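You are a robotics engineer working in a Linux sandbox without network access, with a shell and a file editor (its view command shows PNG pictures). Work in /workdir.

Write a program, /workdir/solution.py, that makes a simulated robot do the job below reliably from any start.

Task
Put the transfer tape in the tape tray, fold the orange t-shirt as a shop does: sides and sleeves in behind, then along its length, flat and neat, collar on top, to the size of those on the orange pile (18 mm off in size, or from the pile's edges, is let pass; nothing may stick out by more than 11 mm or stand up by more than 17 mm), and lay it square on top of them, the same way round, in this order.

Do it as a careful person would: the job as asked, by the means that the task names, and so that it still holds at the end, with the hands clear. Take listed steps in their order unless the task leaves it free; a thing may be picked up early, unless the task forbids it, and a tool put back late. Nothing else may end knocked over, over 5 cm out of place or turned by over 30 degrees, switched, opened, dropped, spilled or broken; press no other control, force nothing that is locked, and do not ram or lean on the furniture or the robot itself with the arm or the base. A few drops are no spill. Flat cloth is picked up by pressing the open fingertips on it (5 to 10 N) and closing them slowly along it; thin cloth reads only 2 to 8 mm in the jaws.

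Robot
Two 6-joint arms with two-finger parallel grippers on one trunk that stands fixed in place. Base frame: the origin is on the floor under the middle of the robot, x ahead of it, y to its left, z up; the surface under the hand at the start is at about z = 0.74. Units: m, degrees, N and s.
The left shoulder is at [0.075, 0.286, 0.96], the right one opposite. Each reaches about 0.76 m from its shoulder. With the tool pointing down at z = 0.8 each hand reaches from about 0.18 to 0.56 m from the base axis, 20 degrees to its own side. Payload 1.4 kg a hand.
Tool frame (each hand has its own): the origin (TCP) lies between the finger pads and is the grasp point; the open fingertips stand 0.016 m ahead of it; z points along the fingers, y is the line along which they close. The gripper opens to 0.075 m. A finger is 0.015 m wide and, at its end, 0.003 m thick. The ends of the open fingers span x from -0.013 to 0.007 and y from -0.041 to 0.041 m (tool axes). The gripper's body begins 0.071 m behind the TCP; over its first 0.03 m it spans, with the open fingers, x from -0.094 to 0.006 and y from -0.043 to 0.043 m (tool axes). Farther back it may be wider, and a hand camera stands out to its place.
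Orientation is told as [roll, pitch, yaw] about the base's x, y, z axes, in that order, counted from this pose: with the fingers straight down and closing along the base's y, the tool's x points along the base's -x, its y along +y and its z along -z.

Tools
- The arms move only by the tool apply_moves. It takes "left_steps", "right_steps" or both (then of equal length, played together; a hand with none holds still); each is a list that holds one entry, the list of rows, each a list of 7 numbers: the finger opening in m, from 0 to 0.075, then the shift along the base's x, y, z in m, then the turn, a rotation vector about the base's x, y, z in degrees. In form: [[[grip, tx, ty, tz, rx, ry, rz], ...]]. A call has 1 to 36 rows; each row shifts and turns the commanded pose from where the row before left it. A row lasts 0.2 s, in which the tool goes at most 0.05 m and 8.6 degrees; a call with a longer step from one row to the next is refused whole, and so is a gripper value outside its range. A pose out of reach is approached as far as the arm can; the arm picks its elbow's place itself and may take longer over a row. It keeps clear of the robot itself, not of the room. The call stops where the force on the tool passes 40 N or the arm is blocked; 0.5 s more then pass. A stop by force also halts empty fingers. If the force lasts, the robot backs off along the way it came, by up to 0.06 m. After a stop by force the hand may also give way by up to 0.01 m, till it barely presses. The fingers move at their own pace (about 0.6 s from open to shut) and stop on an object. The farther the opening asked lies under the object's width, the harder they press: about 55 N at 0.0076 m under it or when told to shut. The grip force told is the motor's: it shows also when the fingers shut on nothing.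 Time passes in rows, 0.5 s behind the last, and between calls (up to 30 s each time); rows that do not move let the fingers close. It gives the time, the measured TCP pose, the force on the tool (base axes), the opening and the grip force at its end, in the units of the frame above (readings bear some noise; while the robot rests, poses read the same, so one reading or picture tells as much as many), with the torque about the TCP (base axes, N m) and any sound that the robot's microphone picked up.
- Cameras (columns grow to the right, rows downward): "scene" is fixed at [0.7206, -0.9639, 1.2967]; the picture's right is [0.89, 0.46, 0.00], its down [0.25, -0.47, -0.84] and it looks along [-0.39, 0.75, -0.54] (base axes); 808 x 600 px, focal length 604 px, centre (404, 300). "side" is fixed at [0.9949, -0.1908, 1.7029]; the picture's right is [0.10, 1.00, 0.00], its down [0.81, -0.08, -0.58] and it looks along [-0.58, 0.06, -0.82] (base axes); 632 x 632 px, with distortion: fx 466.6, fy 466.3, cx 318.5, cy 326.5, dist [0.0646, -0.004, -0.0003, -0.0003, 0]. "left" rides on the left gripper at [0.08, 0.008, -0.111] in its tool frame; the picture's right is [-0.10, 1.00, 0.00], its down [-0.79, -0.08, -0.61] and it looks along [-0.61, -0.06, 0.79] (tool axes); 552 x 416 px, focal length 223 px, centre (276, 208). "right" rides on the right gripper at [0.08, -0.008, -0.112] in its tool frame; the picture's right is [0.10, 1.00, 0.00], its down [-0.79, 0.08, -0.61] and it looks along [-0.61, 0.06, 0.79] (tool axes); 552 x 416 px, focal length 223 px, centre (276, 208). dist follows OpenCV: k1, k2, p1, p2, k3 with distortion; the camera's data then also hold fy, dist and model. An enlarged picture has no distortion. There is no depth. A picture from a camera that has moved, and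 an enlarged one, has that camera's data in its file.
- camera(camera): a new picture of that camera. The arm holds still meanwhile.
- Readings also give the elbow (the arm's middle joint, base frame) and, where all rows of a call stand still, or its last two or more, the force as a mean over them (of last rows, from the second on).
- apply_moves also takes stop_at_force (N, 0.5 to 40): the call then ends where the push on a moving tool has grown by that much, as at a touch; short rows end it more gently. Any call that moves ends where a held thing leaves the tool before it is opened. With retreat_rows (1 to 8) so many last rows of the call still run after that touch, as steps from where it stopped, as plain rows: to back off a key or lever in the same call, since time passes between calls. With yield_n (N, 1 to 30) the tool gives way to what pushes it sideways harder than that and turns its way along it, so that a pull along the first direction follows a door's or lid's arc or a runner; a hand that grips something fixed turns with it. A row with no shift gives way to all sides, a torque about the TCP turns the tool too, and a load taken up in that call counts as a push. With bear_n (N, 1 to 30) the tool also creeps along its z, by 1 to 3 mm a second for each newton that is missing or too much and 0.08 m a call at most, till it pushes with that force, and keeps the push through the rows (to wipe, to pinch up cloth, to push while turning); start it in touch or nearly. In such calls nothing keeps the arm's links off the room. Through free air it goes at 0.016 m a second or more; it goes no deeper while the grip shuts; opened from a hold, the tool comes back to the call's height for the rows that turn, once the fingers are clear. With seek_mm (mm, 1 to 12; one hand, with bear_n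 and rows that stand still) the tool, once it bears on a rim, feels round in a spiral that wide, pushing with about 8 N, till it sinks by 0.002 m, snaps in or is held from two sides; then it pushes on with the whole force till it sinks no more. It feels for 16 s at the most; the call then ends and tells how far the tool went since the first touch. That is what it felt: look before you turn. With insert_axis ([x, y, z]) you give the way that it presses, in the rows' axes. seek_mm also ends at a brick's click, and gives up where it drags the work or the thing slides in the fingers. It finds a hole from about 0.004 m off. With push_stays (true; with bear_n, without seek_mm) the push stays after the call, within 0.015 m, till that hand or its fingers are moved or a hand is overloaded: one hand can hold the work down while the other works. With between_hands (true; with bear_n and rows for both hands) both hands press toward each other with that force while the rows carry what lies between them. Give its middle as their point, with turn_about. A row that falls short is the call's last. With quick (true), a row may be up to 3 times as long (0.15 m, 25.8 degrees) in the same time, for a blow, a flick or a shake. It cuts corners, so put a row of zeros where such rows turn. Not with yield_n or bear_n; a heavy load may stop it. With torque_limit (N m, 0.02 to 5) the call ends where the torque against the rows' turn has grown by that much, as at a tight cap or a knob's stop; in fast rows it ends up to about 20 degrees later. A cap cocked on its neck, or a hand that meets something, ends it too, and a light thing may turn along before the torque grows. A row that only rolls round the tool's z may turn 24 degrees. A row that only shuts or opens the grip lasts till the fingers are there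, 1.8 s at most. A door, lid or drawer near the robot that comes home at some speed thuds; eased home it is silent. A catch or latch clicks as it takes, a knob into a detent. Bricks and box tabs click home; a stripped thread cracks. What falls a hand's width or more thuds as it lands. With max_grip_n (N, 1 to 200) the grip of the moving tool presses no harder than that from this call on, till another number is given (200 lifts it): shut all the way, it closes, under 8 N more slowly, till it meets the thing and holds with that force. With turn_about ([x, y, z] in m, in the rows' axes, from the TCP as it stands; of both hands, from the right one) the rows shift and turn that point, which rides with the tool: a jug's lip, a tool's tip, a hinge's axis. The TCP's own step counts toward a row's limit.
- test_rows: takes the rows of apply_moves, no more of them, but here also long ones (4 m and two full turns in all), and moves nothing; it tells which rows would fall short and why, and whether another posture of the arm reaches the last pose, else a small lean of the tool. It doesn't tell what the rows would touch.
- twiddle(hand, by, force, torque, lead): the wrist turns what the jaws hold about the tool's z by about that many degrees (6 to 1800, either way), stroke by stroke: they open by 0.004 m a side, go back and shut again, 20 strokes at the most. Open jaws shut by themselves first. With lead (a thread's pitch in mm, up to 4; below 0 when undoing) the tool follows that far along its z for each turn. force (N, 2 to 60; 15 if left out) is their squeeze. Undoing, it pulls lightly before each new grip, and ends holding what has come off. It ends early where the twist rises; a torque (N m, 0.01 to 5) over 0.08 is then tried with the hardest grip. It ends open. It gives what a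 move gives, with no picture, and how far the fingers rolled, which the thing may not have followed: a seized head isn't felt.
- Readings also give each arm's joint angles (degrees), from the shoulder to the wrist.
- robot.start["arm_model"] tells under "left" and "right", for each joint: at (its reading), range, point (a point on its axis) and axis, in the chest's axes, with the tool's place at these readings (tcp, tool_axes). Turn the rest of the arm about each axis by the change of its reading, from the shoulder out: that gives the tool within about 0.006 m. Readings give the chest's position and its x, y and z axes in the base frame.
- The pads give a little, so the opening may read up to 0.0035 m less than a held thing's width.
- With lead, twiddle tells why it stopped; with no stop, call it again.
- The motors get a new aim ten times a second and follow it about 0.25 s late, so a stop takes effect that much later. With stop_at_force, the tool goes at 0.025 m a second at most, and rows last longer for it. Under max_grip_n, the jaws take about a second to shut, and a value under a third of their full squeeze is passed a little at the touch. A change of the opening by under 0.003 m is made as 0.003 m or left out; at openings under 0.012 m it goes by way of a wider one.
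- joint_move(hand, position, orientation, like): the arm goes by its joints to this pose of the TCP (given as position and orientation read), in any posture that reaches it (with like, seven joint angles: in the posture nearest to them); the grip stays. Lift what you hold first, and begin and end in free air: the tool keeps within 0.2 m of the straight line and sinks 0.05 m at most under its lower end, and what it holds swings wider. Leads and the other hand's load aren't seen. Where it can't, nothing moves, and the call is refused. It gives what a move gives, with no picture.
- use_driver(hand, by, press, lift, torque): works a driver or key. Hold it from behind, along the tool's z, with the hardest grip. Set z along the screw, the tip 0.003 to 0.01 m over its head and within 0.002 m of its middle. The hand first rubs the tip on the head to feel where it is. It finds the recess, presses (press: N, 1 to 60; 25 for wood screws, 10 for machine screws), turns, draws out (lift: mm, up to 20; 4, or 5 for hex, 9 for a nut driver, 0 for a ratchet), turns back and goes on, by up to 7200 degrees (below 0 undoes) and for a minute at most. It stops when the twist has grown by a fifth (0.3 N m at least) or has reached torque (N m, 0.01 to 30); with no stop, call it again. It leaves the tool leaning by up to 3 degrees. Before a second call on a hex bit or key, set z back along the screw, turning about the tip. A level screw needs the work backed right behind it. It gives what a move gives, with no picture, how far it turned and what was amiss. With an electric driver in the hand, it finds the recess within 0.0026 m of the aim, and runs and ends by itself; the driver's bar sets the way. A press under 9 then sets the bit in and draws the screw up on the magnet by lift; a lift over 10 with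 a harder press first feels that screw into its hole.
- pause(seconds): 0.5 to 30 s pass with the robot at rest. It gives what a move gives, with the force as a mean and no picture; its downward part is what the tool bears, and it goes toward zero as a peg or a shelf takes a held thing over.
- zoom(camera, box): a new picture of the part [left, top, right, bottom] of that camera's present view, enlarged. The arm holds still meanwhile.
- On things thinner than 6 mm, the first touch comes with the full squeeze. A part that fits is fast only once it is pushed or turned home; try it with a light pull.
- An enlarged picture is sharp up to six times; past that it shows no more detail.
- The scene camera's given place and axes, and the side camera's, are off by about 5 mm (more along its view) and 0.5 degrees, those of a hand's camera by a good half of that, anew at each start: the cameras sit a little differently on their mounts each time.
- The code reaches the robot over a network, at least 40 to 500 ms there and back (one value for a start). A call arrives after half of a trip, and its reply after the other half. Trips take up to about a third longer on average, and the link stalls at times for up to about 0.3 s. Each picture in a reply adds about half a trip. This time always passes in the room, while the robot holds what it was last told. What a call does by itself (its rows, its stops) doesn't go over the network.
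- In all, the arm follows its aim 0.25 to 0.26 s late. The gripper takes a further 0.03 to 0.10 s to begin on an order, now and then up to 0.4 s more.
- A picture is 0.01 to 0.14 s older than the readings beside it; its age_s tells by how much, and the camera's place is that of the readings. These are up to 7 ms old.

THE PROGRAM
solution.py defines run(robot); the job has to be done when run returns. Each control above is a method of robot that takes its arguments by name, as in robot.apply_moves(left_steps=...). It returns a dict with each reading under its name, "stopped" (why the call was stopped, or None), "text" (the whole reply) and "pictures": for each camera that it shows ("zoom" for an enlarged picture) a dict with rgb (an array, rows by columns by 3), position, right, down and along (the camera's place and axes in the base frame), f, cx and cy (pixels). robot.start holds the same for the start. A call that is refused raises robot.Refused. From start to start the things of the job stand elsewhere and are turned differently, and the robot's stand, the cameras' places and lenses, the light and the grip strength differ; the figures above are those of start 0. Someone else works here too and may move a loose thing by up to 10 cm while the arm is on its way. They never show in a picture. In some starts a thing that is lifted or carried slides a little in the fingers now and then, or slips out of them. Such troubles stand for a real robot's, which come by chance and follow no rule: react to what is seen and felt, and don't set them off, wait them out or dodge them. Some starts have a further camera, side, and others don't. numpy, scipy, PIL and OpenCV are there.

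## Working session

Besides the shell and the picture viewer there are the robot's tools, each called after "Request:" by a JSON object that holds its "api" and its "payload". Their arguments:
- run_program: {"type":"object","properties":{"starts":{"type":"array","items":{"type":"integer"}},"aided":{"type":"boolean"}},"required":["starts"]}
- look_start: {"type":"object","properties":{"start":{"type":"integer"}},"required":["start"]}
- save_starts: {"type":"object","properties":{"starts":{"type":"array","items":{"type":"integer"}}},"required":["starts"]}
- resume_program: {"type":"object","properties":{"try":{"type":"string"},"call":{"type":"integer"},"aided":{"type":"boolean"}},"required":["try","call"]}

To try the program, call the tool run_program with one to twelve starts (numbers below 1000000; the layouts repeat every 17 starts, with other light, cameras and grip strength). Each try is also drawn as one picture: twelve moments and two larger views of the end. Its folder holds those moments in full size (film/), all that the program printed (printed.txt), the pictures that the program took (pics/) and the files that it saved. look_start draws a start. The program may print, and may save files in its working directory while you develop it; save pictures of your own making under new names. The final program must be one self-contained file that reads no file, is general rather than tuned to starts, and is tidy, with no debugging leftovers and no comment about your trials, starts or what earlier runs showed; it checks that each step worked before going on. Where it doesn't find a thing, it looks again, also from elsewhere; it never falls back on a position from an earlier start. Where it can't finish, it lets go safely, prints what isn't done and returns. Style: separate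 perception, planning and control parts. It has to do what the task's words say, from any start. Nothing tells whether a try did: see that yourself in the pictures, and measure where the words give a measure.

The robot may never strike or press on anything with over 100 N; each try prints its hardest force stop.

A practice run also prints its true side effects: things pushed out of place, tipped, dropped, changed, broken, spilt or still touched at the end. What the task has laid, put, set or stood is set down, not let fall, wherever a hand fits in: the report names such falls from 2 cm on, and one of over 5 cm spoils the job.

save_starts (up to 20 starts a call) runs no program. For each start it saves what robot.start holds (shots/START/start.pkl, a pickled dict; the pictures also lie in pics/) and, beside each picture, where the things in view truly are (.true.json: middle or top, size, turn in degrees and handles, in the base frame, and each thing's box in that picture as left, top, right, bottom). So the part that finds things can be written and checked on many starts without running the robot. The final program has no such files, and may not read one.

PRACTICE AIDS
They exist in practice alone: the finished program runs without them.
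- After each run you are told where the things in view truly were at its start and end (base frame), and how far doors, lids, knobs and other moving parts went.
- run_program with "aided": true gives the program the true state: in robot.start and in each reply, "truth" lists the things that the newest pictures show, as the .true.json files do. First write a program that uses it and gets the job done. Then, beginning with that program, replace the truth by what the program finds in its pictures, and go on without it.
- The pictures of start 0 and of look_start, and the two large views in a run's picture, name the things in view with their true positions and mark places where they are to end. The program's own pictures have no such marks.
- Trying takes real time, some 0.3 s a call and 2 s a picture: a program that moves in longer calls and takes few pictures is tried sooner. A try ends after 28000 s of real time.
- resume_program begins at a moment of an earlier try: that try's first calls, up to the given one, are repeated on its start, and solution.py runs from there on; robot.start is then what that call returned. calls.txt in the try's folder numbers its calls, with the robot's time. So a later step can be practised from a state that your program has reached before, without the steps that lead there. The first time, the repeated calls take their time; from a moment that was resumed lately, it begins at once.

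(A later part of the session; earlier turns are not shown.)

```bash
cd /workdir; cat dev/plan.py dev/lib4.py
```

```text
from scipy.optimize import least_squares
from scipy.sparse import kron, diags

HAND_BALLS = np.array([[-0.02, 0, -0.035, 0.025], [-0.075, 0.028, -0.088, 0.025], [-0.075, -0.028, -0.088, 0.025],
                       [-0.015, 0.028, -0.088, 0.025], [-0.015, -0.028, -0.088, 0.025], [-0.044, 0, -0.13, 0.033],
                       [0.08, 0, -0.115, 0.023], [0.035, 0, -0.13, 0.012]])
ARM_RADII = [0.036, 0.04, 0.04, 0.035, 0.035, 0.04]

def dot(a, b): return (a * b).sum(-1)
def normed(a): return a / np.linalg.norm(a, axis=-1, keepdims=True)

class Limb:
    def __init__(s, hand):
        s.base = np.array([0.06, 0.3 if hand == 'left' else -0.3, 0.96])
        s.radii = np.r_[HAND_BALLS[:, 3], ARM_RADII]
    def posture(s, tips, R):
        x, z = R[:, :, 0], R[:, :, 2]; p = tips - TIP * z
        W = p - 0.166 * z - 0.044 * x
        e = normed((W - s.base) * [1, 1, 0]); n = np.cross(UP, e)
        a5 = normed(np.cross(n, z)); link = np.cross(a5, n)
        P = W - 0.074 * link; S = s.base + 0.02 * e
        r, hgt = dot(P - S, e), (P - S)[:, 2]; d = np.hypot(r, hgt); L1, L2 = 0.2636, 0.2525
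        dc = np.clip(d, 0.03, L1 + L2 - 1e-3)
        up = np.arctan2(r, hgt) - np.arccos((L1**2 + dc**2 - L2**2) / (2 * L1 * dc))
        bend = np.pi - np.arccos((L1**2 + L2**2 - dc**2) / (2 * L1 * L2))
        q4 = wrap(np.degrees(np.arctan2(dot(link, e), link[:, 2]) - up - bend) - 13.9)
        q5 = np.degrees(np.arcsin(dot(z, n))); q6 = np.degrees(np.arctan2(dot(np.cross(a5, x), z), dot(a5, x)))
        over = np.c_[(d - 0.503) * 500, (0.12 - d) * 500, np.abs(q4) - 82, np.abs(q5) - 75, np.abs(q6) - 110]
        E = S + L1 * (np.sin(up)[:, None] * e + np.cos(up)[:, None] * UP)
        balls = np.concatenate([p[:, None] + np.einsum('kij,bj->kbi', R, HAND_BALLS[:, :3]), np.stack([W, W - 0.068 * a5, P, 0.7 * P + 0.3 * E, 0.35 * P + 0.65 * E, E], 1)], 1)
        return over, balls

LIMB = {h: Limb(h) for h in HANDS}

def faults(tips, Rs, floor=0.745):
    out = []; balls = {}
    for h in tips:
        over, b = LIMB[h].posture(tips[h], Rs[h]); r = LIMB[h].radii; balls[h] = b
        plate = np.linalg.norm(np.maximum(np.abs(b - [0.0, 0, 0.885]) - [0.155, 0.45, 0.035], 0), axis=-1)
        column = np.linalg.norm(np.maximum(np.abs(b - LIMB[h].base) - [0, 0, 0.04], 0), axis=-1)[:, :10]
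        out += [over, 500 * (floor + r - b[:, :, 2])[:, 1:], 500 * (0.012 + r - plate), 500 * (0.07 + r[:10] - column)]
    if len(tips) == 2:
        gap = np.linalg.norm(balls['left'][:, :, None] - balls['right'][:, None], axis=-1) - r[:, None] - r
        out.append(500 * (0.018 - gap.min(2)))
    return np.maximum(np.hstack(out), 0)

def fit_leans(paths, twist=2.5, smooth=2.0, floor=0.745, level=()):
    hs = list(paths); n = len(paths[hs[0]])
    tips = {h: np.array([p for p, _ in paths[h]], float) for h in hs}; R0 = {h: np.array([R for _, R in paths[h]]) for h in hs}
    def turned(x):
        x = x.reshape(n, len(hs), 3)
        return {h: Rot.from_rotvec(x[:, i] * [1, 1, 0], degrees=True).as_matrix() @ Rot.from_rotvec(x[:, i] * [0, 0, 1], degrees=True).as_matrix() @ R0[h] for i, h in enumerate(hs)}
    def cost(x):
        X = x.reshape(n, -1); Rs = turned(x); w = np.zeros((n, 1)); w[list(level)] = 40
        return np.hstack([w * np.array([Rs[h][:, 2, 1] for h in hs]).T, X * np.tile([1, 1, twist], len(hs)) / 30, smooth * np.diff(X, axis=0, prepend=X[:1]) / 30, faults(tips, Rs, floor)]).ravel()
    x0 = np.zeros(n * len(hs) * 3); m = len(cost(x0)) // n
    sol = least_squares(cost, x0, jac_sparsity=kron(diags([1, 1], [0, -1], (n, n)), np.ones((m, 3 * len(hs)))), diff_step=None, max_nfev=150, x_scale=10.)
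    Rs = turned(sol.x)
    fit_leans.x = sol.x.reshape(n, -1); fit_leans.f = faults(tips, Rs, floor).max(1)
    return {h: [tcp(p, R) for p, R in zip(tips[h], Rs[h])] for h in hs}, fit_leans.f.max()

def dir3(deg): return np.r_[dirv(deg), 0]

def fold_path(mid, h0, end, h1, half=0.095, H=0.262, run=0.25):
    """list of (centre, heading)"""
    mid = np.r_[mid[:2], 0.745]; end = np.r_[end[:2], 0.745]; hang = end + run * dir3(h1) + H * UP
    out = [(mid + f * (hang - mid) * [1, 1, 0] * min(1, f + 0.3) + min(1, 1.12 * f) * H * UP, h0 + (h1 - h0) * f * f) for f in np.linspace(0, 1, 7)]
    for s, z in ((0.1, 0.9), (0.3, 0.76), (0.55, 0.54), (0.8, 0.27), (1, 0.05)):
        out.append((end + (1 - s) * run * dir3(h1) + z * H * UP, h1))
    return {h: [(c + sg * half * dir3(a + 90), tool(a - 90)) for c, a in out] for h, sg in (('left', 1), ('right', -1))}

Z0 = 0.742
def P3(p, z=Z0): return np.array([p[0], p[1], z])
def heading(v): return np.degrees(np.arctan2(v[1], v[0]))

def plan(paths, tag='', **kw):
    P, f = fit_leans(paths, **kw)
    log('  plan', tag, 'fault %.2f' % f, 'lean', np.abs(fit_leans.x).max(0).round(0).tolist())
    return P

def cut(P, a, b=None): return {h: p[a:b] for h, p in P.items()}
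def run_on(m, P, a, b=None, **kw):
    return m.go(cut(P, a, b), origin={h: p[a - 1] for h, p in P.items()}, **kw)
def raised(pose, d): return pose[0] + d * UP, pose[1]

def take(m, P, opening, force=8, step=0.01):
    hs = list(P)
    m.go({h: [raised(P[h][0], 0.06), raised(P[h][0], 0.02)] for h in hs}, speed=[0.25, 0.1], grip={h: opening for h in hs}, spin=42)
    m.go({h: [raised(P[h][0], 0.008)] for h in hs}, speed=0.06)
    m.say('over', hs)
    m.send({h: [[opening, 0, 0, 0, 0, 0, 0]] * 6 for h in hs}, bear_n=force, insert_axis=[0, 0, -1])
    m.say('bear', hs)
    gs = list(np.arange(opening - step, 0.0115, -step)) + [0]
    m.send({h: [[g, 0, 0, -1e-4, 0, 0, 0] for g in gs] for h in hs})
    m.say('closed', hs)

def let_go(m, hs, opening=0.022, back=None):
    m.send({h: [[opening, 0, 0, 0, 0, 0, 0]] for h in hs})
    m.go({h: [(m.pose(h)[0] - 0.03 * m.pose(h)[1][:, 2] + 0.01 * UP + (back[h] if back else 0), m.pose(h)[1])] for h in hs}, speed=0.1)

def park(m):
    m.go({h: [raised(m.pose(h), 0.03), tcp([0.32, s * 0.38, 0.9], tool(-s * 50, 0))] for h, s in (('left', 1), ('right', -1))}, speed=0.24, spin=42)

def thing(r, name): return [t for t in r['truth'] if t['name'] == name and 'centre' in t][0]

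def radial_tool(h, p, pitch): return tool(heading(np.asarray(p) - LIMB[h].base), pitch)
def need_pitch(h, p): return np.interp(np.linalg.norm((np.asarray(p) - LIMB[h].base)[:2]), [0.46, 0.53, 0.59, 0.65], [0, 16, 30, 44])

def carry_tape(m, h, a, b, zb):
    pitch = max(need_pitch(h, a), need_pitch(h, b))
    Ra, Rb = radial_tool(h, a, pitch), radial_tool(h, b, pitch); a = P3(a, 0.747); b = P3(b, zb)
    m.go({h: [tcp(a - 0.09 * Ra[:, 2], Ra), tcp(a - 0.03 * Ra[:, 2], Ra)]}, grip={h: 0.075}, speed=0.24, spin=42)
    m.go({h: [tcp(a + 0.008 * Ra[:, 2] * [1, 1, 0], Ra)]}, speed=0.08)
    m.send({h: [[0.0, 0, 0, 0, 0, 0, 0]]}, max_grip_n=15); m.say('tape', [h])
    m.go({h: [tcp(a - 0.09 * Ra[:, 2], Ra), tcp(b - 0.09 * Rb[:, 2], Rb), tcp(b + 0.012 * UP, Rb)]}, speed=0.24, spin=42)
    m.go({h: [tcp(b + 0.008 * Rb[:, 2] * [1, 1, 0], Rb)]}, speed=0.06); m.say('down', [h])
    m.send({h: [[0.07, 0, 0, 0, 0, 0, 0]]}, max_grip_n=200)
    s = 1 if h == 'left' else -1
    m.go({h: [tcp(b - 0.08 * Rb[:, 2], Rb), tcp([0.32, s * 0.38, 0.9], tool(-s * 50, 0))]}, speed=0.24, spin=42)

def spin_ccw(m, frame, goal, target=-90):
    n, u, v = frame; c = n + 0.23 * u; angle = wrap(target - heading(-u))
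    tips = {'left': n + 0.36 * u + 0.145 * v, 'right': n + 0.075 * u - 0.15 * v}; yaw0 = {'left': -35, 'right': -65}
    fs = np.linspace(0, 1, 10)
    P = plan({h: [(c + f * (P3(goal) - c) + turn(UP, f * angle) @ (tips[h] - c), tool(yaw0[h] + f * angle)) for f in fs] for h in HANDS}, 'spin', level=range(10))
    m.go({h: [raised(P[h][0], 0.06), raised(P[h][0], 0.02)] for h in HANDS}, speed=[0.25, 0.1], grip={h: 0.07 for h in HANDS}, spin=42)
    m.go({h: [raised(P[h][0], 0.006)] for h in HANDS}, speed=0.06)
    m.send({h: [[0.07, 0, 0, 0, 0, 0, 0]] * 5 for h in HANDS}, bear_n=4, insert_axis=[0, 0, -1]); m.say('bear')
    run_on(m, P, 1, speed=0.09, bear_n=4, insert_axis=[0, 0, -1]); m.say('turned')
    m.go({h: [(m.pose(h)[0] - 0.05 * m.pose(h)[1][:, 2], m.pose(h)[1])] for h in HANDS}, speed=0.15)
    park(m)

def flip_fold(m, robot, frame, half=0.10, endx=0.27, endy=0., opening=0.035, top=0.39, hangx=0.58):
    n, u, v = frame; far = -v
    us = {'right': 0.065, 'left': 0.445}; S = {'right': 1, 'left': -1}; paths = {}
    for h in HANDS:
        a = n + us[h] * u + half * far; e = np.array([endx, endy + us[h] - 0.24, Z0]); g = P3([hangx, e[1]], Z0 + top)
        pts = [a] + [a + f * (g - a) * [f, f, 1] for f in (0.08, 0.3, 0.55, 0.8, 1)]
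        pts += [e + (g - e) * [x, 0, z] for x, z in ((0.9, 0.88), (0.7, 0.68), (0.48, 0.48), (0.27, 0.28), (0.1, 0.12), (0, 0.025))]
        yaws = np.interp(range(12), [0, 5], [heading(far), 0]) + 90 * S[h]
        paths[h] = [(p, tool(y)) for p, y in zip(pts, yaws)]
    P = plan(paths, 'flip', level=[0])
    take(m, P, opening)
    m.go(cut(P, 1, 2), speed=0.1); m.say('lifted')
    m.go(cut(P, 2, 6), speed=0.16); m.say('hang')
    snap(robot, 'hang', [hangx, endy, 0.93], 0.55)
    run_on(m, P, 6, speed=0.14); m.say('laid')
    let_go(m, HANDS); park(m)

def fold_over(m, robot, t, near, width=0.212, lost=0.015, opening=0.03, arch=0.55, inset=0.014):
    c = np.array(t['own_corners']); c[:, 2] = Z0
    hem = c[:2][np.argmax(c[:2, 0])]; sl = c[2:][np.argmax(c[2:, 0])]
    o, far = near; u = np.cross(UP, far); paths = {}
    for h, a in (('left', hem - inset * (far + u)), ('right', sl - inset * (1.5 * far - u))):
        r = (a - o) @ far - width - lost / 2
        pts = [a + r * (np.cos(th) - 1) * far + (arch * r * np.sin(th) + 0.02 * min(1, th)) * UP for th in np.radians([0, 25, 60, 90, 120, 150, 180])]
        paths[h] = [(p, tool(heading(far), 15)) for p in pts]
        log(h, a, r)
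    P = plan(paths, 'over', level=[0])
    take(m, P, opening)
    snap(robot, 'opinch', o + 0.2 * far, 0.5)
    m.go(cut(P, 1, 2), speed=0.1); m.say('lifted')
    m.go(cut(P, 2, None), speed=0.12); m.say('laid')
    snap(robot, 'olaid', o + 0.15 * far, 0.5)
    let_go(m, HANDS); park(m)
```

```bash
cd /workdir; cat dev/lib5.py; cat dev/e14.py dev/e15.py dev/e12.py
```

```text
def which(robot):
    import os, re
    return int(re.search(r'start(\d+)', os.getcwd()).group(1))

def snap(robot, tag, X, size=0.45, cams=('side',)):
    ims = []; t = None
    for c in cams:
        if c not in FIXED:
            st = robot.start.get('pictures', {})
            FIXED[c] = st[c] if c in st else robot.camera(camera=c)['pictures'][c]
        r = zoomat(robot, c, X, size, FIXED[c])
        if r is None: continue
        ims.append(r['pictures']['zoom']['rgb']); t = shirt_truth(r) or t
    for i, p in enumerate(ims): cv2.imwrite('z%02d_%s_%d.jpg' % (len(SAVE), tag, i), p[:, :, ::-1])
    SAVE.append(tag)
    if t: log('  PIC', tag, {k: t[k] for k in ('corners', 'own_corners', 'neck', 'top_z')})
    return t

def flip_fold(m, robot, frame, half=0.10, endx=0.26, endy=0., opening=0.03, top=0.385, hangx=0.68, us=(0.06, 0.45), bow=0., speed=0.14, pull=0.004, endlean=0):
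    n, u, v = frame; far = -v
    us = {'right': us[0], 'left': us[1]}; S = {'right': 1, 'left': -1}; paths = {}
    for h in HANDS:
        a = n + us[h] * u + half * far; e = np.array([endx, endy + us[h] - 0.24 - S[h] * pull, Z0]); g = P3([hangx, e[1]], Z0 + top)
        pts = [a] + [a + f * (g - a) * [f, f, 1] for f in (0.08, 0.3, 0.55, 0.8, 1)]
        pts += [e + (g - e) * [x, 0, x + bow * 4 * x * (1 - x)] + (1 - x) * 0.01 * UP for x in (0.85, 0.65, 0.45, 0.27, 0.12, 0)]
        yaws = np.interp(range(12), [0, 5], [heading(far), 0]) + 90 * S[h]
        lean = np.interp(range(12), [8, 11], [0, endlean])
        paths[h] = [(p, turn([0, -1, 0], l) @ tool(y)) for p, y, l in zip(pts, yaws, lean)]
    P = plan(paths, 'flip', level=[0])
    take(m, P, opening)
    m.go(cut(P, 1, 2), speed=0.1); m.say('lifted')
    m.go(cut(P, 2, 6), speed=0.2); m.say('hang')
    run_on(m, P, 6, speed=speed); m.say('laid')
    let_go(m, HANDS); park(m)

def fold_over(m, robot, t, width=0.212, lost=0.015, opening=0.025, arch=0.55, inset=0.012, hemaxis='x', endpitch=45, endz=0.02):
    c = np.array(t['own_corners']); c[:, 2] = Z0
    k = np.array(t['corners']); k[:, 2] = Z0; k = k[np.argsort(k[:, 0])[:2]]; k = k[np.argsort(k[:, 1])]
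    u = unit(k[1] - k[0]); far = np.cross(u, UP); o = k[0]
    hem = c[:2][np.argmax(c[:2, 0])]; sl = c[2:][np.argmax(c[2:, 0])]; paths = {}
    log('from near fold: hem %.3f sleeve %.3f neck %.3f' % ((hem - o) @ far, (sl - o) @ far, (np.array(t['neck']) - o) @ far))
    for h, a in (('left', hem - inset * (far + u)), ('right', sl - inset * 1.6 * far)):
        r = (a - o) @ far - width - lost / 2
        ths = np.radians([0, 25, 60, 90, 120, 150, 180])
        pts = [a + r * (np.cos(th) - 1) * far + (arch * r * np.sin(th) + endz * min(1, th)) * UP for th in ths]
        p0 = need_pitch(h, a); yaw = heading(far) - (90 if h == 'left' and hemaxis == 'x' else 0)
        if h == 'left' and hemaxis == 'x': p0 = 0
        paths[h] = [(p, turn(-u, p0 + (endpitch - p0) * th / np.pi) @ tool(yaw)) for p, th in zip(pts, ths)]
        log(h, a, r)
    P = plan(paths, 'over', level=[0])
    take(m, P, opening)
    m.go(cut(P, 1, 2), speed=0.1); m.say('lifted')
    m.go(cut(P, 2, 4), speed=0.12)
    snap(robot, 'omid', o + 0.2 * far + 0.24 * u, 0.5)
    run_on(m, P, 4, speed=0.12); m.say('laid')
    snap(robot, 'olaid', o + 0.15 * far + 0.24 * u, 0.5)
    let_go(m, HANDS); park(m)
    return o, heading(far)

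def strip_of(t):
    n = P3(t['neck']); c = np.array([P3(k) for k in t['corners']])
    o = np.argsort(np.linalg.norm(c - n, axis=1)); top, hem = c[o[:2]], c[o[2:]]
    u = unit(hem.mean(0) - top.mean(0)); v = np.cross(UP, u)
    top = top[np.argsort(-top @ v)]; hem = hem[np.argsort(-hem @ v)]
    return dict(left=top[0], right=top[1]), dict(left=hem[0], right=hem[1]), u, v

def slide(m, contacts, pivot, angle, goal, yaw0, opening=0.07, n=7, force=4):
    fs = np.linspace(0, 1, n); hs = list(contacts)
    P = plan({h: [(pivot + f * (P3(goal) - pivot) + turn(UP, f * angle) @ (contacts[h] - pivot), tool(yaw0[h] + f * angle)) for f in fs] for h in hs}, 'slide', level=range(n))
    m.go({h: [raised(P[h][0], 0.08), raised(P[h][0], 0.03)] for h in hs}, speed=[0.25, 0.1], grip={h: opening for h in hs}, spin=42)
    m.go({h: [raised(P[h][0], 0.01)] for h in hs}, speed=0.06)
    m.send({h: [[opening, 0, 0, 0, 0, 0, 0]] * 5 for h in hs}, bear_n=force, insert_axis=[0, 0, -1]); m.say('bear')
    run_on(m, P, 1, speed=0.09, bear_n=force, insert_axis=[0, 0, -1]); m.say('turned')
    m.go({h: [(m.pose(h)[0] - 0.05 * m.pose(h)[1][:, 2], m.pose(h)[1])] for h in hs}, speed=0.15)
    park(m)

def handpics(robot, tag, hs=HANDS):
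    for h in hs: cv2.imwrite('z%02d_%s_%s.jpg' % (len(SAVE), tag, h), robot.camera(camera=h)['pictures'][h]['rgb'][:, :, ::-1])
    SAVE.append(tag)

def collar_paths(top, hem, u, v, fold_at, diag=15, inset=(0.018, 0.012), endlean=20, H=0.225, over=0.0):
    S = dict(left=1, right=-1); paths = {}; th = heading(u)
    for h in HANDS:
        a = top[h] + inset[0] * u - S[h] * inset[1] * v
        g = a + fold_at * u + H * UP; e = g + (H + over) * u - (H - 0.022) * UP
        pts = [a + f * (g - a) for f in (0, 0.1, 0.4, 0.7, 1)] + [g + f * (e - g) + 0.08 * f * (1 - f) * (u + UP) for f in (0.25, 0.5, 0.75, 1)]
        lean = np.interp(range(9), [0, 4, 8], [0, 0, endlean])
        paths[h] = [(p, turn(v, l) @ tool(th - 90 - S[h] * diag)) for p, l in zip(pts, lean)]
    return paths

def collar_fold(m, robot, t, fold_at=0.0, opening=0.03, **kw):
    top, hem, u, v = strip_of(t)
    P = plan(collar_paths(top, hem, u, v, fold_at, **kw), 'collar', level=[0])
    c = (top['left'] + top['right']) / 2 + fold_at * u
    take(m, P, opening); handpics(robot, 'cpinch')
    m.go(cut(P, 1, 2), speed=0.1); m.say('lifted')
    m.go(cut(P, 2, 5), speed=0.14); m.say('top')
    snap(robot, 'ctop', c + 0.1 * u + 0.1 * UP, 0.42, ('scene', 'side'))
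    run_on(m, P, 5, 7, speed=0.12)
    snap(robot, 'cmid', c + 0.1 * u + 0.05 * UP, 0.4)
    run_on(m, P, 7, speed=0.12); m.say('laid')
    snap(robot, 'claid', c + 0.12 * u, 0.35)
    let_go(m, HANDS); park(m)
    return c, heading(u)

def roll_paths(top, u, v, prof, diag=15, inset=(0.03, 0.015)):
    S = dict(left=1, right=-1); paths = {}; th = heading(u)
    for h in HANDS:
        a = top[h] + inset[0] * u - S[h] * inset[1] * v
        paths[h] = [(a + s * u + z * UP, tool(th - 90 - S[h] * diag)) for s, z in prof]
    return paths

def roll_profile(H=0.40, back=-0.05, turn_at=0.30, fold=0.38, end=0.15):
    return [(0, 0), (back * 0.2, 0.03), (back, 0.15), (back, 0.28), (back, H), (back + 0.33 * (turn_at - back), H), (back + 0.66 * (turn_at - back), H), (turn_at, H),
            ((turn_at + fold) / 2 + 0.02, (H + 0.25) / 2), (fold + 0.03, 0.25), (fold - 0.06, 0.19), ((fold + end) / 2 - 0.03, 0.12), (end, 0.05), (end + 0.005, 0.022)]

def roll_fold(m, robot, P, c, u):
    m.go(cut(P, 1, 2), speed=0.1); m.say('lifted')
    m.go(cut(P, 2, 5), speed=0.16); m.say('top')
    snap(robot, 'rtop', c + 0.1 * u + 0.18 * UP, 0.55, ('scene', 'side'))
    run_on(m, P, 5, 7, speed=0.16)
    snap(robot, 'rover', c + 0.15 * u + 0.18 * UP, 0.55, ('scene', 'side'))
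    run_on(m, P, 7, 10, speed=0.16)
    snap(robot, 'rfar', c + 0.3 * u + 0.1 * UP, 0.45, ('scene', 'side'))
    run_on(m, P, 10, speed=0.12); m.say('laid')
    snap(robot, 'rlaid', c + 0.28 * u, 0.35)
    let_go(m, HANDS); park(m)
VAR = {7: ({}, {}), 3: (dict(bow=0.1), dict(arch=0.8)), 14: (dict(bow=-0.08), dict(hemaxis='y')), 24: (dict(speed=0.24), dict(endpitch=15)),
       0: (dict(endlean=20), dict(opening=0.018, inset=0.008)), 12: (dict(hangx=0.65), dict(arch=0.3)), 41: (dict(top=0.36), dict(endz=0.04)), 58: (dict(us=(0.04, 0.465)), dict(opening=0.035, inset=0.017))}
def run(robot):
    m = Motion(robot)
    v1, v2 = VAR[which(robot)]; log(v1, v2)
    r = robot.start; t = shirt_truth(r)
    n, u, v = frame_of(t); y0 = (n + 0.25 * u)[1]
    park(m)
    yc = min(y0 + 0.06, 0.06)
    spin_ccw(m, (n, u, v), (0.385, yc), target=-84)
    t = snap(robot, 'spun', [0.385, yc, Z0], 0.6)
    flip_fold(m, robot, frame_of(t), endy=yc, **v1)
    t = snap(robot, 'flipped', [0.42, yc, Z0], 0.55); local(t, [0.26, yc], 0)
    o, a = fold_over(m, robot, t, **v2)
    t = snap(robot, 'strip', [0.37, yc, Z0], 0.5); local(t, o, a)
def run(robot):
    m = Motion(robot)
    t = snap(robot, 'strip', [0.37, 0, Z0], 0.5)
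    top, hem, u, v = strip_of(t); c = (top['left'] + top['right']) / 2
    th = 40
    slide(m, dict(right=c + 0.04 * u, left=c + 0.40 * u), c, th - heading(u), (0.33, -0.06), dict(right=0, left=0))
    t = snap(robot, 'spun2', [0.5, 0.1, Z0], 0.5)
    c, a = collar_fold(m, robot, t, fold_at=-0.02)
    t = snap(robot, 'packet', c + 0.12 * dir3(a), 0.33, ('scene', 'side')); local(t, c, a)
def run(robot):
    m = Motion(robot); h = 'right'; m.grip[h] = 0
    pc = np.array([0.32, -0.545]); ph = 8; T = 0.2; off = 41
    g = m.tip(h)[:2]; a0 = 58 + off - 180; a1 = ph + off - 180
    P0 = g - T * dirv(a0)
    e = pc - 0.112 * dirv(ph) - 0.095 * dirv(ph + 90); P1 = e - T * dirv(a1)
    L = np.linalg.norm(P1 - P0)
    P, A = bez([P0, P0 + 0.3 * L * dirv(a0), P1 - 0.45 * L * dirv(a1), P1], 20)
    H = P + T * np.array([dirv(a) for a in A]); s = np.r_[0, np.cumsum(np.linalg.norm(np.diff(H, axis=0), axis=1))]
    z = np.interp(s, [0, 0.08, s[-1] - 0.08, s[-1]], [0.765, 0.835, 0.845, 0.797])
    Q, f = fit_leans({h: [(np.r_[p, zz], tool(a + 180 - off - 90)) for p, a, zz in zip(H, A, z)]}); path = Q[h]
    log(f, np.c_[H, A, z].round(3))
    for i, (k0, k1) in enumerate([(1, 7), (7, 12), (12, 16), (16, 20)]):
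        m.go({h: path[k0:k1]}, speed=0.09); m.say('drag', [h])
        local(snap(robot, 'drag%d' % i, np.r_[P[k1 - 1] + 0.05 * dirv(A[k1 - 1]), 0.79], 0.4), pc, ph)
    m.send({h: [[0.03, 0, 0, 0, 0, 0, 0]]})
    pa = np.r_[dirv(ph), 0]
    m.go({h: [tcp(m.tip(h) + 0.1 * UP, m.pose(h)[1]), tcp([0.35, -0.15, 0.92], tool(0))]}, speed=0.15)
    local(snap(robot, 'done', np.r_[pc, 0.79], 0.35), pc, ph)
```

```bash
cd /workdir; cat dev/lib1.py dev/lib2.py dev/lib3.py | head -240; cat dev/cal1.py dev/e17.py dev/vis.py dev/mont.py dev/ortho_m.py
```

```text
SAVE = ['x']

def ease(arm, tip, R, most=70):
    """nearest reachable orientation: lean the fingers away from the arm's base"""
    radial = np.asarray(tip, float) - arm.base; radial[2] = 0
    axis = np.cross(unit(radial), UP)
    for a in range(0, most, 3):
        Q = turn(axis, a) @ R
        if arm.ik(*tcp(tip, Q)) is not None: return tcp(tip, Q)
    log('unreachable', tip)
    return tcp(tip, turn(axis, 30) @ R)

def shirt_truth(r):
    for t in r.get('truth', []):
        if t['name'] == 'orange t-shirt': return t

def report(robot, tag, cams=('scene', 'side')):
    t = None; ims = []
    for c in cams:
        r = robot.camera(camera=c)
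        p = r['pictures'][c]
        t = shirt_truth(r) or t
        ims.append(p['rgb'])
    if t:
        c = np.array(t['own_corners'])
        log('  PIC', tag, c[:, :2].tolist(), 'neck', t['neck'], 'top', t['top_z'], 'hemw %.3f span %.3f' % (np.linalg.norm(c[0] - c[1]), np.linalg.norm(c[2] - c[3])))
        if SAVE: cv2.imwrite('v%02d_%s.jpg' % (len(SAVE), tag), np.hstack([cv2.resize(p, (int(p.shape[1] * 600 / p.shape[0]), 600)) for p in ims])[:, :, ::-1]); SAVE.append(tag)
    return t

def shirt_frame(t):
    c = np.array(t['own_corners']); n = np.array(t['neck']); n[2] = 0.742
    hem = c[np.argsort(-c[:, 0])[:2]].mean(0); hem[2] = 0.742
    u = unit(hem - n)
    return n, u, np.cross(UP, u)

def pinch(m, tips, Rs, opening, force=7, close_rows=10):
    hs = list(tips)
    m.go({h: [tcp(tips[h] + 0.012 * UP, Rs[h])] for h in hs}, speed=0.08, grip={h: opening for h in hs})
    m.go({h: [tcp(tips[h] + 0.003 * UP, Rs[h])] for h in hs}, speed=0.05)
    m.say('over')
    m.send({h: [[opening, 0, 0, 0, 0, 0, 0]] * 5 for h in hs}, bear_n=force)
    m.say('bear')
    m.send({h: [[g, 0, 0, -2e-5, 0, 0, 0] for g in np.r_[np.linspace(opening, 0, close_rows), 0, 0]] for h in hs}, bear_n=force)
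    m.say('closed')

def side_fold(m, robot, frame, side, far, opening=0.035, half=0.105, drag=0.03, hn=0.18, hf=0.11, un=0.07, roll=0, pics=True):
    n, u, v = frame; out = side * v
    near = 'left' if far == 'right' else 'right'
    yaw = np.degrees(np.arctan2(u[1], u[0]))
    tips = {near: n + un * u + half * out}; Rs = {near: ease(m.arm[near], tips[near], tool(yaw))[1]}
    found = None
    for uf in np.arange(0.44, 0.3, -0.01):
        for pitch in (15, 20, 25, 30, 35):
            p = n + uf * u + half * out
            if m.arm[far].ik(*tcp(p, tool(yaw, pitch))) is not None: found = p, tool(yaw, pitch); break
        if found: break
    log('far grasp u', uf, 'pitch', pitch, 'near R', Rs[near][:, 2])
    tips[far], Rs[far] = found
    H = {near: hn, far: hf}
    m.go({h: [ease(m.arm[h], tips[h] + 0.1 * UP, Rs[h]), ease(m.arm[h], tips[h] + 0.03 * UP, Rs[h])] for h in tips}, speed=0.2, grip={h: opening for h in tips})
    pinch(m, tips, Rs, opening)
    if pics: report(robot, 'pinched')
    m.go({h: [ease(m.arm[h], tips[h] + 0.01 * UP + f * H[h] * UP - max(0, f * H[h] - 0.02) * out, Rs[h]) for f in (0.15, 0.5, 1)] for h in tips}, speed=0.12)
    m.say('top')
    if pics: report(robot, 'top')
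    Re = {h: turn(np.cross(UP, out), roll) @ Rs[h] for h in tips}
    path = {h: [ease(m.arm[h], tips[h] + (0.02 + f * (H[h] - 0.02)) * UP - f * (H[h] - 0.02) * out + (1 - f) * 0.01 * out, Re[h] if f < 0.6 else Rs[h]) for f in (0.66, 0.33, 0)] + [ease(m.arm[h], tips[h] + 0.008 * UP + drag * out, Re[h])] for h in tips}
    m.go(path, speed=0.1)
    m.say('laid')
    if pics: report(robot, 'laid')
    m.send({h: [[0.02, 0, 0, 0, 0, 0, 0]] for h in tips})
    m.go({h: [ease(m.arm[h], m.tip(h) + 0.04 * UP + 0.02 * out, m.pose(h)[1])] for h in tips}, speed=0.1)
    park(m)
    return report(robot, 'folded')

def park(m):
    m.go({h: [ease(m.arm[h], np.r_[m.tip(h)[:2], 0.88], m.pose(h)[1]), tcp([0.3, s * 0.33, 0.93], tool(0, 10))] for h, s in (('left', 1), ('right', -1))}, speed=0.2)

def spin(m, robot, frame, contacts, angle, goal, yaw0, force=4, opening=0.07):
    n, u, v = frame; c = n + 0.23 * u
    tips = {h: n + a * u + b * v for h, (a, b) in contacts.items()}
    def at(h, f):
        Q = turn(UP, f * angle)
        return c + f * (np.r_[goal, 0.742] - c) + Q @ (tips[h] - c), tool(yaw0[h] + f * angle)
    m.go({h: [tcp(at(h, 0)[0] + d * UP, at(h, 0)[1]) for d in (0.1, 0.02)] for h in tips}, speed=0.2, grip={h: opening for h in tips})
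    m.go({h: [tcp(at(h, 0)[0] + 0.004 * UP, at(h, 0)[1])] for h in tips}, speed=0.05)
    m.send({h: [[opening, 0, 0, 0, 0, 0, 0]] * 4 for h in tips}, bear_n=force)
    fs = np.linspace(0, 1, 13)
    m.go({h: [tcp(*at(h, f)) for f in fs[1:]] for h in tips}, origin={h: tcp(*at(h, 0)) for h in tips}, speed=0.09, bear_n=force)
    m.say('turned')
    m.go({h: [tcp(m.tip(h) + 0.06 * UP, m.pose(h)[1])] for h in tips}, speed=0.15)

def pinch(m, tips, Rs, opening, force=7, step=0.005, **kw):
    hs = list(tips)
    m.go({h: [tcp(tips[h] + 0.008 * UP, Rs[h])] for h in hs}, speed=0.08, grip={h: opening for h in hs})
    m.say('over', hs)
    m.send({h: [[opening, 0, 0, 0, 0, 0, 0]] * 7 for h in hs}, bear_n=force, **kw)
    m.say('bear', hs)
    gs = list(np.arange(opening - step, 0.0115, -step)) + [0, 0, 0]
    m.send({h: [[g, 0, 0, -1e-4, 0, 0, 0] for g in gs] for h in hs})
    m.say('closed', hs)

def frame_of(t):
    c = np.array(t['own_corners']); n = np.array(t['neck']); n[2] = 0.742
    hem = c[np.argsort(-np.linalg.norm(c - n, axis=1))[:2]].mean(0); hem[2] = 0.742
    u = unit(hem - n)
    return n, u, np.cross(UP, u)

def side_fold(m, robot, frame, side, opening=0.035, half=0.105, drag=0.03, hs=0.18, hh=0.18, us=0.065, uh=0.445, roll=0, force=7, low=0.008, tag='', rel=0.02):
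    n, u, v = frame; out = side * v
    yaw = np.degrees(np.arctan2(u[1], u[0]))
    tips = {'left': n + us * u + half * out, 'right': n + uh * u + half * out}
    Rs = {'left': tool(yaw), 'right': tool(yaw + 180)}
    H = {'left': hs, 'right': hh}
    m.go({h: [ease(m.arm[h], tips[h] + 0.05 * UP, Rs[h])] for h in tips}, speed=0.2, grip={h: opening for h in tips})
    pinch(m, tips, Rs, opening, force)
    z0 = {h: m.tip(h)[2] for h in tips}
    for h in tips: tips[h][2] = z0[h]
    m.go({h: [ease(m.arm[h], tips[h] + 0.01 * UP + f * H[h] * UP - max(0, f * H[h] - 0.02) * out, Rs[h]) for f in (0.15, 0.5, 1)] for h in tips}, speed=0.12)
    m.say('top')
    report(robot, tag + 'top')
    Re = {h: turn(np.cross(UP, out), roll) @ Rs[h] for h in tips}
    path = {h: [ease(m.arm[h], tips[h] + (0.02 + f * (H[h] - 0.02)) * UP - f * (H[h] - 0.02) * out + (1 - f) * 0.01 * out, Re[h] if f < 0.6 else Rs[h]) for f in (0.66, 0.33, 0)] + [ease(m.arm[h], tips[h] + low * UP + drag * out, Re[h])] for h in tips}
    m.go(path, speed=0.1)
    m.say('laid')
    m.send({h: [[rel, 0, 0, 0, 0, 0, 0]] for h in tips})
    m.go({h: [ease(m.arm[h], m.tip(h) + 0.04 * UP + 0.02 * out, m.pose(h)[1])] for h in tips}, speed=0.1)
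    park(m)
    return report(robot, tag + 'folded')

def park(m):
    m.go({h: [tcp([0.3, s * 0.38, 0.88], tool(-s * 50, 0))] for h, s in (('left', 1), ('right', -1))}, speed=0.2)

def which(robot):
    import os, re
    log(os.getcwd())
    f = round(float(robot.start['pictures']['scene']['position'][0]), 4)
    return SIG.get(f)

def pile_truth(r):
    ts = [t for t in r['truth'] if t['name'].startswith('folded')]
    return max(ts, key=lambda t: t['centre'][2]) if ts else None

def zoomat(robot, cam, X, size, pic):
    X = np.asarray(X) - pic['position']; z = X @ pic['along']
    u = pic['f'] * (X @ pic['right']) / z + pic['cx']; v = pic['f'] * (X @ pic['down']) / z + pic['cy']
    s = pic['f'] * size / z / 2; H, W = pic['rgb'].shape[:2]
    box = [int(max(0, u - s * 1.33)), int(max(0, v - s)), int(min(W, u + s * 1.33)), int(min(H, v + s))]
    if box[2] - box[0] < 10 or box[3] - box[1] < 10: return None
    return robot.zoom(camera=cam, box=box)

FIXED = {}
def snap(robot, tag, X, size=0.45):
    ims = []; t = None
    for c in ('scene', 'side'):
        if c not in FIXED: FIXED[c] = robot.camera(camera=c)['pictures'][c]
        r = zoomat(robot, c, X, size, FIXED[c])
        if r is None: continue
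        ims.append(r['pictures']['zoom']['rgb']); t = shirt_truth(r) or t
    for i, p in enumerate(ims): cv2.imwrite('z%02d_%s_%d.jpg' % (len(SAVE), tag, i), p[:, :, ::-1])
    SAVE.append(tag)
    if t: log('  PIC', tag, {k: t[k] for k in ('corners', 'own_corners', 'neck', 'top_z')})
    return t

def strip_frame(t):
    n = np.array(t['neck']); c = np.array(t['corners']); n[2] = 0.746; c[:, 2] = 0.746
    o = np.argsort(-np.linalg.norm(c - n, axis=1))
    hem = c[o[:2]].mean(0); top = c[o[2:]].mean(0)
    u = unit(hem - top)
    n = top + ((n - top) @ u) * u
    log('strip len %.3f w %.3f %.3f' % ((hem - n) @ u, np.linalg.norm(c[o[0]] - c[o[1]]), np.linalg.norm(c[o[2]] - c[o[3]])))
    return n, u, np.cross(UP, u)

def length_fold(m, robot, frame, umid=0.232, half=0.095, lean=25, opening=0.04, H=0.265, endx=0.27, endy=0., endyaw=0.):
    n, u, v = frame; c = -u; left = -v
    yaw = np.degrees(np.arctan2(c[1], c[0]))
    mid = n + umid * u
    S = {'left': 1, 'right': -1}
    def hold(h, centre, yaw, tilt=0):
        Q = turn(UP, yaw)
        return tcp(np.asarray(centre) + S[h] * half * Q[:, 1], Q @ turn([0, 1, 0], -tilt) @ tool(-90 * S[h], lean))
    m.go({h: [hold(h, mid + 0.06 * UP, yaw)] for h in S}, speed=0.2, grip={h: opening for h in S})
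    pinch(m, {h: mid + S[h] * half * left for h in S}, {h: hold(h, mid, yaw)[1] for h in S}, opening, 8, step=0.014, insert_axis=[0, 0, -1])
    snap(robot, 'pinched', mid)
    m.go({h: [hold(h, mid + 0.12 * UP, yaw, 5)] for h in S}, speed=0.1)
    snap(robot, 'half', mid + 0.05 * UP)
    d = turn(UP, endyaw)[:, 0]
    end = np.array([endx, endy, 0.746])
    m.go({h: [hold(h, mid + (H - 0.02) * UP, yaw, 20), hold(h, end + 0.24 * d + H * UP, endyaw, 30)] for h in S}, speed=0.1)
    m.say('hang')
    snap(robot, 'hang', end + 0.24 * d + 0.12 * UP)
    m.go({h: [hold(h, end + 0.22 * d + 0.22 * UP, endyaw, 30), hold(h, end + 0.13 * d + 0.12 * UP, endyaw, 25)] for h in S}, speed=0.1)
    snap(robot, 'laying', end + 0.12 * d + 0.05 * UP)
    m.go({h: [hold(h, end + 0.03 * d + 0.03 * UP, endyaw, 20), hold(h, end + 0.012 * UP, endyaw, 20)] for h in S}, speed=0.1)
    m.say('laid')
    m.send({h: [[0.025, 0, 0, 0, 0, 0, 0]] for h in S})
    m.go({h: [tcp(m.tip(h) - 0.05 * m.pose(h)[1][:, 2], m.pose(h)[1])] for h in S}, speed=0.1)
    park(m)
    return snap(robot, 'packet', end + 0.12 * d, 0.35)

def hermite(p0, d0, p1, d1, n=24):
    L = np.linalg.norm(p1 - p0); s = np.linspace(0, 1, n)[:, None]
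    P = (2*s**3 - 3*s**2 + 1) * p0 + (s**3 - 2*s**2 + s) * L * d0 + (3*s**2 - 2*s**3) * p1 + (s**3 - s**2) * L * d1
    D = (6*s**2 - 6*s) * p0 + (3*s**2 - 4*s + 1) * L * d0 + (6*s - 6*s**2) * p1 + (3*s**2 - 2*s) * L * d1
    return P, D / np.linalg.norm(D, axis=1)[:, None]

def rect_of(t, heading):
    c = np.array(t['corners']); c[:, 2] = 0.742
    a = turn(UP, heading)[:, 0]; o = np.argsort(c @ a)
    a = unit(c[o[2:]].mean(0) - c[o[:2]].mean(0)); b = np.cross(UP, a)
    o2 = np.argsort(c @ b)
    return c.mean(0), a, b, (c[o[2:]].mean(0) - c[o[:2]].mean(0)) @ a, (c[o2[2:]].mean(0) - c[o2[:2]].mean(0)) @ b

def bez(ps, n=20):
    from math import comb
    s = np.linspace(0, 1, n)[:, None]; k = len(ps) - 1; ps = [np.asarray(p, float) for p in ps]
    P = sum(comb(k, i) * s**i * (1 - s)**(k - i) * p for i, p in enumerate(ps))
    D = sum(comb(k - 1, i) * s**i * (1 - s)**(k - 1 - i) * (ps[i + 1] - ps[i]) for i in range(k))
    return P, np.degrees(np.unwrap(np.arctan2(D[:, 1], D[:, 0])))

def dirv(deg): return np.array([np.cos(np.radians(deg)), np.sin(np.radians(deg))])
def wrap(a): return (a + 180) % 360 - 180

def local(t, o, heading):
    Q = turn(UP, heading)
    log('     local', {k: ((np.array(t[k]) - np.r_[o[:2], 0.74]) @ Q * 1000).round().astype(int).tolist() for k in ('corners', 'own_corners', 'neck')}, t['top_z'])
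import sys; sys.path.insert(0,'dev')
import pickle, numpy as np, cv2
from core import *
from tmpl import frame
from scipy.optimize import least_squares
HALF=np.array([[0,0],[-0.002,0.025],[-0.008,0.045],[-0.017,0.058],[-0.004,0.072],[0.029,0.157],[0.094,0.273],[0.106,0.282],[0.204,0.221],[0.191,0.184],[0.484,0.1825]])
def poly(H=HALF): return np.vstack([H,H[:0:-1]*[1,-1]])
def sdist(P,V):
    A=V; B=np.roll(V,-1,0); D=B-A; W=P[:,None]-A
    t=np.clip((W*D).sum(-1)/(D*D).sum(-1),0,1); E=W-t[...,None]*D; d=np.linalg.norm(E,axis=-1); k=d.argmin(1); i=np.arange(len(P))
    N=np.c_[D[:,1],-D[:,0]]; N/=np.linalg.norm(N,axis=1)[:,None]
    return d[i,k]*np.sign((E[i,k]*N[k]).sum(-1)), N[k]
def edges(rgb):
    f=cv2.GaussianBlur(rgb.astype('f4'),(0,0),0.7); o=(f[...,0]-f[...,1])/(f[...,0]+f[...,1]+8); br=f.sum(-1)/3
    mask=((o>0.2)&(br>35)).astype('u1')
    mask=cv2.morphologyEx(mask,cv2.MORPH_OPEN,np.ones((3,3)))
    tab=((o<0.1)&(br>85)&((f[...,1]-f[...,2])/(f[...,1]+f[...,2]+8)<0.17)).astype('u1'); near=cv2.dilate(tab,np.ones((5,5)))
    cs,_=cv2.findContours(mask,cv2.RETR_EXTERNAL,cv2.CHAIN_APPROX_NONE)
    P=np.vstack([c[:,0] for c in cs if len(c)>60] or [np.zeros((0,2),int)])
    k=(near[P[:,1],P[:,0]]>0)&(P[:,0]>2)&(P[:,1]>2)&(P[:,0]<549)&(P[:,1]<413)
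    return P[k][::4]+0.5
MOUNT={}
def mount(st,h):
    p,R=pose_of(st,h); c=st['pictures'][h]; C=np.c_[c['right'],c['down'],c['along']]
    return R.T@(c['position']-p), Rot.from_matrix(R.T@C).as_matrix()
def load(s,run='021'):
    st,out=pickle.load(open(f'runs/{run}_start{s}/cal.pkl','rb')); data={h:[] for h in HANDS}
    t=[t for t in st['truth'] if t['name']=='orange t-shirt'][0]
    for h,r in out:
        c=r['pictures'][h]; mp,mR=mount(st,h); C=Rot.from_matrix(np.c_[c['right'],c['down'],c['along']]).as_matrix()
        R=C@mR.T; p=c['position']-R@mp; arm=Arm(st,h,st['arm_model']); q=arm.ik(p,R,margin=False)
        if q is None: print('no ik'); continue
        P=edges(c['rgb']); rays=np.c_[(P-[c['cx'],c['cy']])/c['f'],np.ones(len(P))]
        data[h].append(dict(q=q,p=p,R=R,rays=rays,rgb=c['rgb'],arm=arm,mp=mp,mR=mR,f=c['f']))
    return data,frame(t)
def resid(d,pos,C,fr,V):
    n,u,v=fr; D=d['rays']@C.T; D[:,2]=np.minimum(D[:,2],-0.05); s=(0.7425-pos[2])/D[:,2]; X=pos+s[:,None]*D
    e,N=sdist((X[:,:2]-n)@np.c_[u,v],V); N=N@np.c_[u,v].T
    G=np.c_[N,-(N*D[:,:2]).sum(1)/D[:,2]]@C
    return e/(s*np.linalg.norm(G[:,:2],axis=1))*d['f'],e
def cam(d,x,model):
    arm=d['arm']; t0,R0,P,A=arm.fk(d['q']); dq=np.radians(x[:6]).copy()
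    if model>=1:
        tq=np.cross(A,0)[:,2] if 0 else np.einsum('ij,ij->i',A,np.cross(t0-0.1*R0[:,2]-P,[0,0,-1.]))
        dq+=np.radians(x[12:18])*tq/0.3
    t1,R1,_,_=arm.fk(d['q']+dq); p=d['p']+t1-t0; R=R1@R0.T@d['R']
    return p+R@(d['mp']+x[6:9]/1000), R@Rot.from_rotvec(x[9:12],degrees=True).as_matrix()@d['mR'], p+TIP*R[:,2]-d['p']-TIP*d['R'][:,2], R
if __name__=='__main__':
  np.set_printoptions(linewidth=200,suppress=True,precision=1)
  for s in map(int,sys.argv[1:]):
    data,fr=load(s); V=poly()
    for h in HANDS:
      for model in (0,1):
        pri=np.r_[[3]*6,[3]*3,[0.4]*3,[1]*6]; x=np.zeros(18) if model==0 else x
        for thr in ((0.06,0.03,0.012,0.008) if model==0 else (0.008,0.008)):
            ds=[]
            for d in data[h]:
                r,e=resid(d,*cam(d,x,model)[:2],fr,V); ds.append({**d,'rays':d['rays'][np.abs(e)<thr]})
            f=lambda x: np.r_[np.concatenate([resid(d,*cam(d,x,model)[:2],fr,V)[0] for d in ds])/3,x/pri]
            x=least_squares(f,x,loss='soft_l1',f_scale=thr*60,max_nfev=12).x
        print(s,h,model,x,'| px',np.array([np.sqrt(np.mean(resid(d,*cam(d,x,model)[:2],fr,V)[0]**2)) if len(d['rays']) else 0 for d in ds]))
      print('    n',[len(d['rays']) for d in ds],'tip err',np.mean([cam(d,x,1)[2] for d in ds],0)*1000,np.std([cam(d,x,1)[2] for d in ds],0)*1000,'ang',np.array([Rot.from_matrix(cam(d,x,1)[3]@d['R'].T).magnitude()*57.3 for d in ds]))
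import pickle
def run(robot):
    m = Motion(robot); park(m)
    t = shirt_truth(robot.start); c = np.array(t['centre'])
    rng = np.random.default_rng(which(robot)); out = []
    for h, s in (('left', 1), ('right', -1)):
        n = 0
        while n < 14:
            z = rng.choice([0.79, 0.85, 0.95, 1.05])
            p = np.array([rng.uniform(0.28, 0.6), c[1] + rng.uniform(-0.2, 0.2) + s * 0.06, z])
            az = heading(p - LIMB[h].base)
            R = turn(np.cross(dir3(az), UP), need_pitch(h, p) + rng.uniform(0, 25)) @ turn(dir3(az), rng.uniform(-20, 20)) @ tool(az + rng.uniform(-90, 90))
            if faults({h: p[None]}, {h: R[None]}).max() > 0 or s * p[1] < -0.2: continue
            m.go({h: [tcp(p, R)]}, speed=0.24, spin=42, grip={h: 0.03 if n % 2 else 0.07})
            r = robot.camera(camera=h); out.append((h, r)); n += 1
        park(m)
    pickle.dump((robot.start, out), open('cal.pkl', 'wb'))
import numpy as np, cv2, json, pickle
def loadpic(path):
    p=json.load(open(path[:-4]+'.json')); p['rgb']=cv2.imread(path)[:,:,::-1].copy(); return p
def proj(p,X):
    X=np.asarray(X,float)-np.array(p['position'])
    z=X@np.array(p['along']); x=X@np.array(p['right'])/z; y=X@np.array(p['down'])/z
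    if 'dist' in p and p['dist'] is not None:
        k1,k2,p1,p2,k3=p['dist']; r=x*x+y*y; g=1+r*(k1+r*(k2+r*k3))
        x,y=x*g+2*p1*x*y+p2*(r+2*x*x),y*g+p1*(r+2*y*y)+2*p2*x*y
    u=p['f']*x+p['cx']; v=p.get('fy',p['f'])*y+p['cy']
    return np.where(z>0,u,-1e4),np.where(z>0,v,-1e4)
def ortho(p,z=0.742,box=(0.05,0.85,-0.8,0.7),res=0.002):
    xs=np.arange(box[0],box[1],res); ys=np.arange(box[2],box[3],res)
    X=np.stack(np.broadcast_arrays(xs[:,None],ys[None,:],z),-1)
    u,v=proj(p,X)
    return cv2.remap(p['rgb'],u.astype('f4')-.5,v.astype('f4')-.5,cv2.INTER_LINEAR)
def topx(q,box=(0.05,0.85,-0.8,0.7),res=0.002): return (int(round((q[1]-box[2])/res)),int(round((q[0]-box[0])/res)))
import sys, cv2, numpy as np, os
def mont(files,out,cols=3,w=600):
    ims=[]
    for f in files:
        im=cv2.imread(f) if isinstance(f,str) else f
        h=int(w*0.75); s=min(w/im.shape[1],h/im.shape[0])
        im=cv2.resize(im,None,fx=s,fy=s,interpolation=cv2.INTER_AREA if s<1 else cv2.INTER_CUBIC)
        c=np.zeros((h,w,3),np.uint8); c[:min(h,im.shape[0]),:min(w,im.shape[1])]=im[:h,:w]
        if isinstance(f,str): cv2.putText(c,os.path.basename(f)[:-4],(4,16),0,0.55,(0,255,0),2)
        ims.append(c)
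    while len(ims)%cols: ims.append(ims[0]*0)
    cv2.imwrite(out,np.vstack([np.hstack(ims[i:i+cols]) for i in range(0,len(ims),cols)]))
if __name__=='__main__':
    mont(sys.argv[3:],'/workdir/tmp/m.png',int(sys.argv[1]),int(sys.argv[2]))
import sys,glob,os
sys.path.insert(0,'/workdir/dev')
from vis import *
from mont import mont
# usage: ortho_m.py cols files...
ims=[]
for f in sys.argv[2:]:
    o=ortho(loadpic(f),box=(0.08,0.76,-0.453,0.453),res=0.0015)[:,:,::-1].copy()
    cv2.putText(o,f.split('/')[-3][4:]+' '+os.path.basename(f)[:-4],(4,16),0,0.55,(0,255,0),2); ims.append(o)
mont(ims,'/workdir/tmp/m.png',int(sys.argv[1]),480)
```

```bash
cd /workdir; ls start0/pics runs/019_start24 runs/018_start24 runs/016_start41; cat shots/0/pics/000_side.true.json | head -150; cat runs/019_start24/calls.txt | tail -40
```

```text
runs/016_start41:
calls.txt
film
film.png
log.txt
pics
printed.txt
solution.py
z01_drag0_0.jpg
z01_drag0_1.jpg
z02_drag1_0.jpg
z02_drag1_1.jpg
z03_drag2_0.jpg
z03_drag2_1.jpg
z04_drag3_0.jpg
z04_drag3_1.jpg
z05_done_0.jpg
z05_done_1.jpg

runs/018_start24:
calls.txt
film
film.png
log.txt
pics
printed.txt
solution.py
z01_spun_0.jpg
z02_flipped_0.jpg
z03_omid_0.jpg
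z04_olaid_0.jpg
z05_strip_0.jpg

runs/019_start24:
calls.txt
film
film.png
log.txt
pics
printed.txt
solution.py
z01_strip_0.jpg
z02_spun2_0.jpg
z03_cpinch_left.jpg
z03_cpinch_right.jpg
z04_ctop_0.jpg
z04_ctop_1.jpg
z05_cmid_0.jpg
z06_claid_0.jpg
z07_packet_0.jpg
z07_packet_1.jpg

start0/pics:
000_left.json
000_left.png
000_right.json
000_right.png
000_scene.json
000_scene.png
000_side.json
000_side.png
{"time_s": 0.0, "things": [{"name": "transfer tape", "centre": [0.602, -0.542, 0.75], "size": [0.052, 0.049, 0.02], "yaw": -166.0, "tilt": 0, "foot_top_z": [0.74, 0.76], "box": [116, 439, 146, 468]}, {"name": "tape tray", "top": [0.5, 0.3, 0.744], "size": [0.116, 0.096], "yaw": -90.0}, {"name": "orange t-shirt", "centre": [0.42, -0.09, 0.742], "corners": [[0.691, -0.255, 0.742], [0.667, 0.109, 0.743], [0.276, 0.176, 0.743], [0.311, -0.372, 0.743]], "top_z": 0.748, "own_corners": [[0.691, -0.255, 0.742], [0.667, 0.109, 0.743], [0.276, 0.176, 0.743], [0.311, -0.372, 0.743]], "lies_open": 1.0, "neck": [0.196, -0.104, 0.742], "box": [217, 284, 446, 483]}, {"name": "folded orange t-shirt", "centre": [0.277, -0.566, 0.771], "size": [0.215, 0.244, 0.021], "yaw": -91.0, "tilt": 0, "foot_top_z": [0.761, 0.781], "box": [85, 285, 180, 366]}, {"name": "folded orange t-shirt", "centre": [0.275, -0.576, 0.75], "size": [0.215, 0.244, 0.021], "yaw": -94.0, "tilt": 0, "foot_top_z": [0.738, 0.762], "box": [86, 291, 181, 367]}, {"name": "tape tray", "centre": [0.5, 0.3, 0.754], "size": [0.13, 0.11, 0.028], "yaw": -90.0, "tilt": 0, "foot_top_z": [0.74, 0.768], "box": [475, 350, 549, 401]}]}22 47.9 s apply_moves
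23 50.0 s apply_moves
24 51.1 s apply_moves
25 53.2 s apply_moves
26 53.4 s zoom
27 56.0 s apply_moves
28 56.3 s zoom
29 57.5 s apply_moves
30 58.7 s apply_moves
31 61.0 s apply_moves
32 61.2 s zoom
33 61.5 s camera
34 61.9 s zoom
35 64.7 s apply_moves
36 65.9 s apply_moves
37 67.6 s apply_moves
38 72.1 s apply_moves
39 73.2 s apply_moves
40 76.6 s apply_moves
41 76.8 s zoom
42 81.7 s apply_moves
43 82.8 s apply_moves
44 84.7 s apply_moves
45 90.8 s apply_moves
46 91.0 s camera
47 91.3 s camera
48 92.5 s apply_moves
49 95.1 s apply_moves
50 95.3 s camera
51 95.6 s zoom
52 95.9 s zoom
53 98.3 s apply_moves
54 98.5 s zoom
55 100.9 s apply_moves
56 101.1 s zoom
57 107.0 s apply_moves
58 108.3 s apply_moves
59 111.4 s apply_moves
60 111.6 s zoom
61 111.9 s zoom
```

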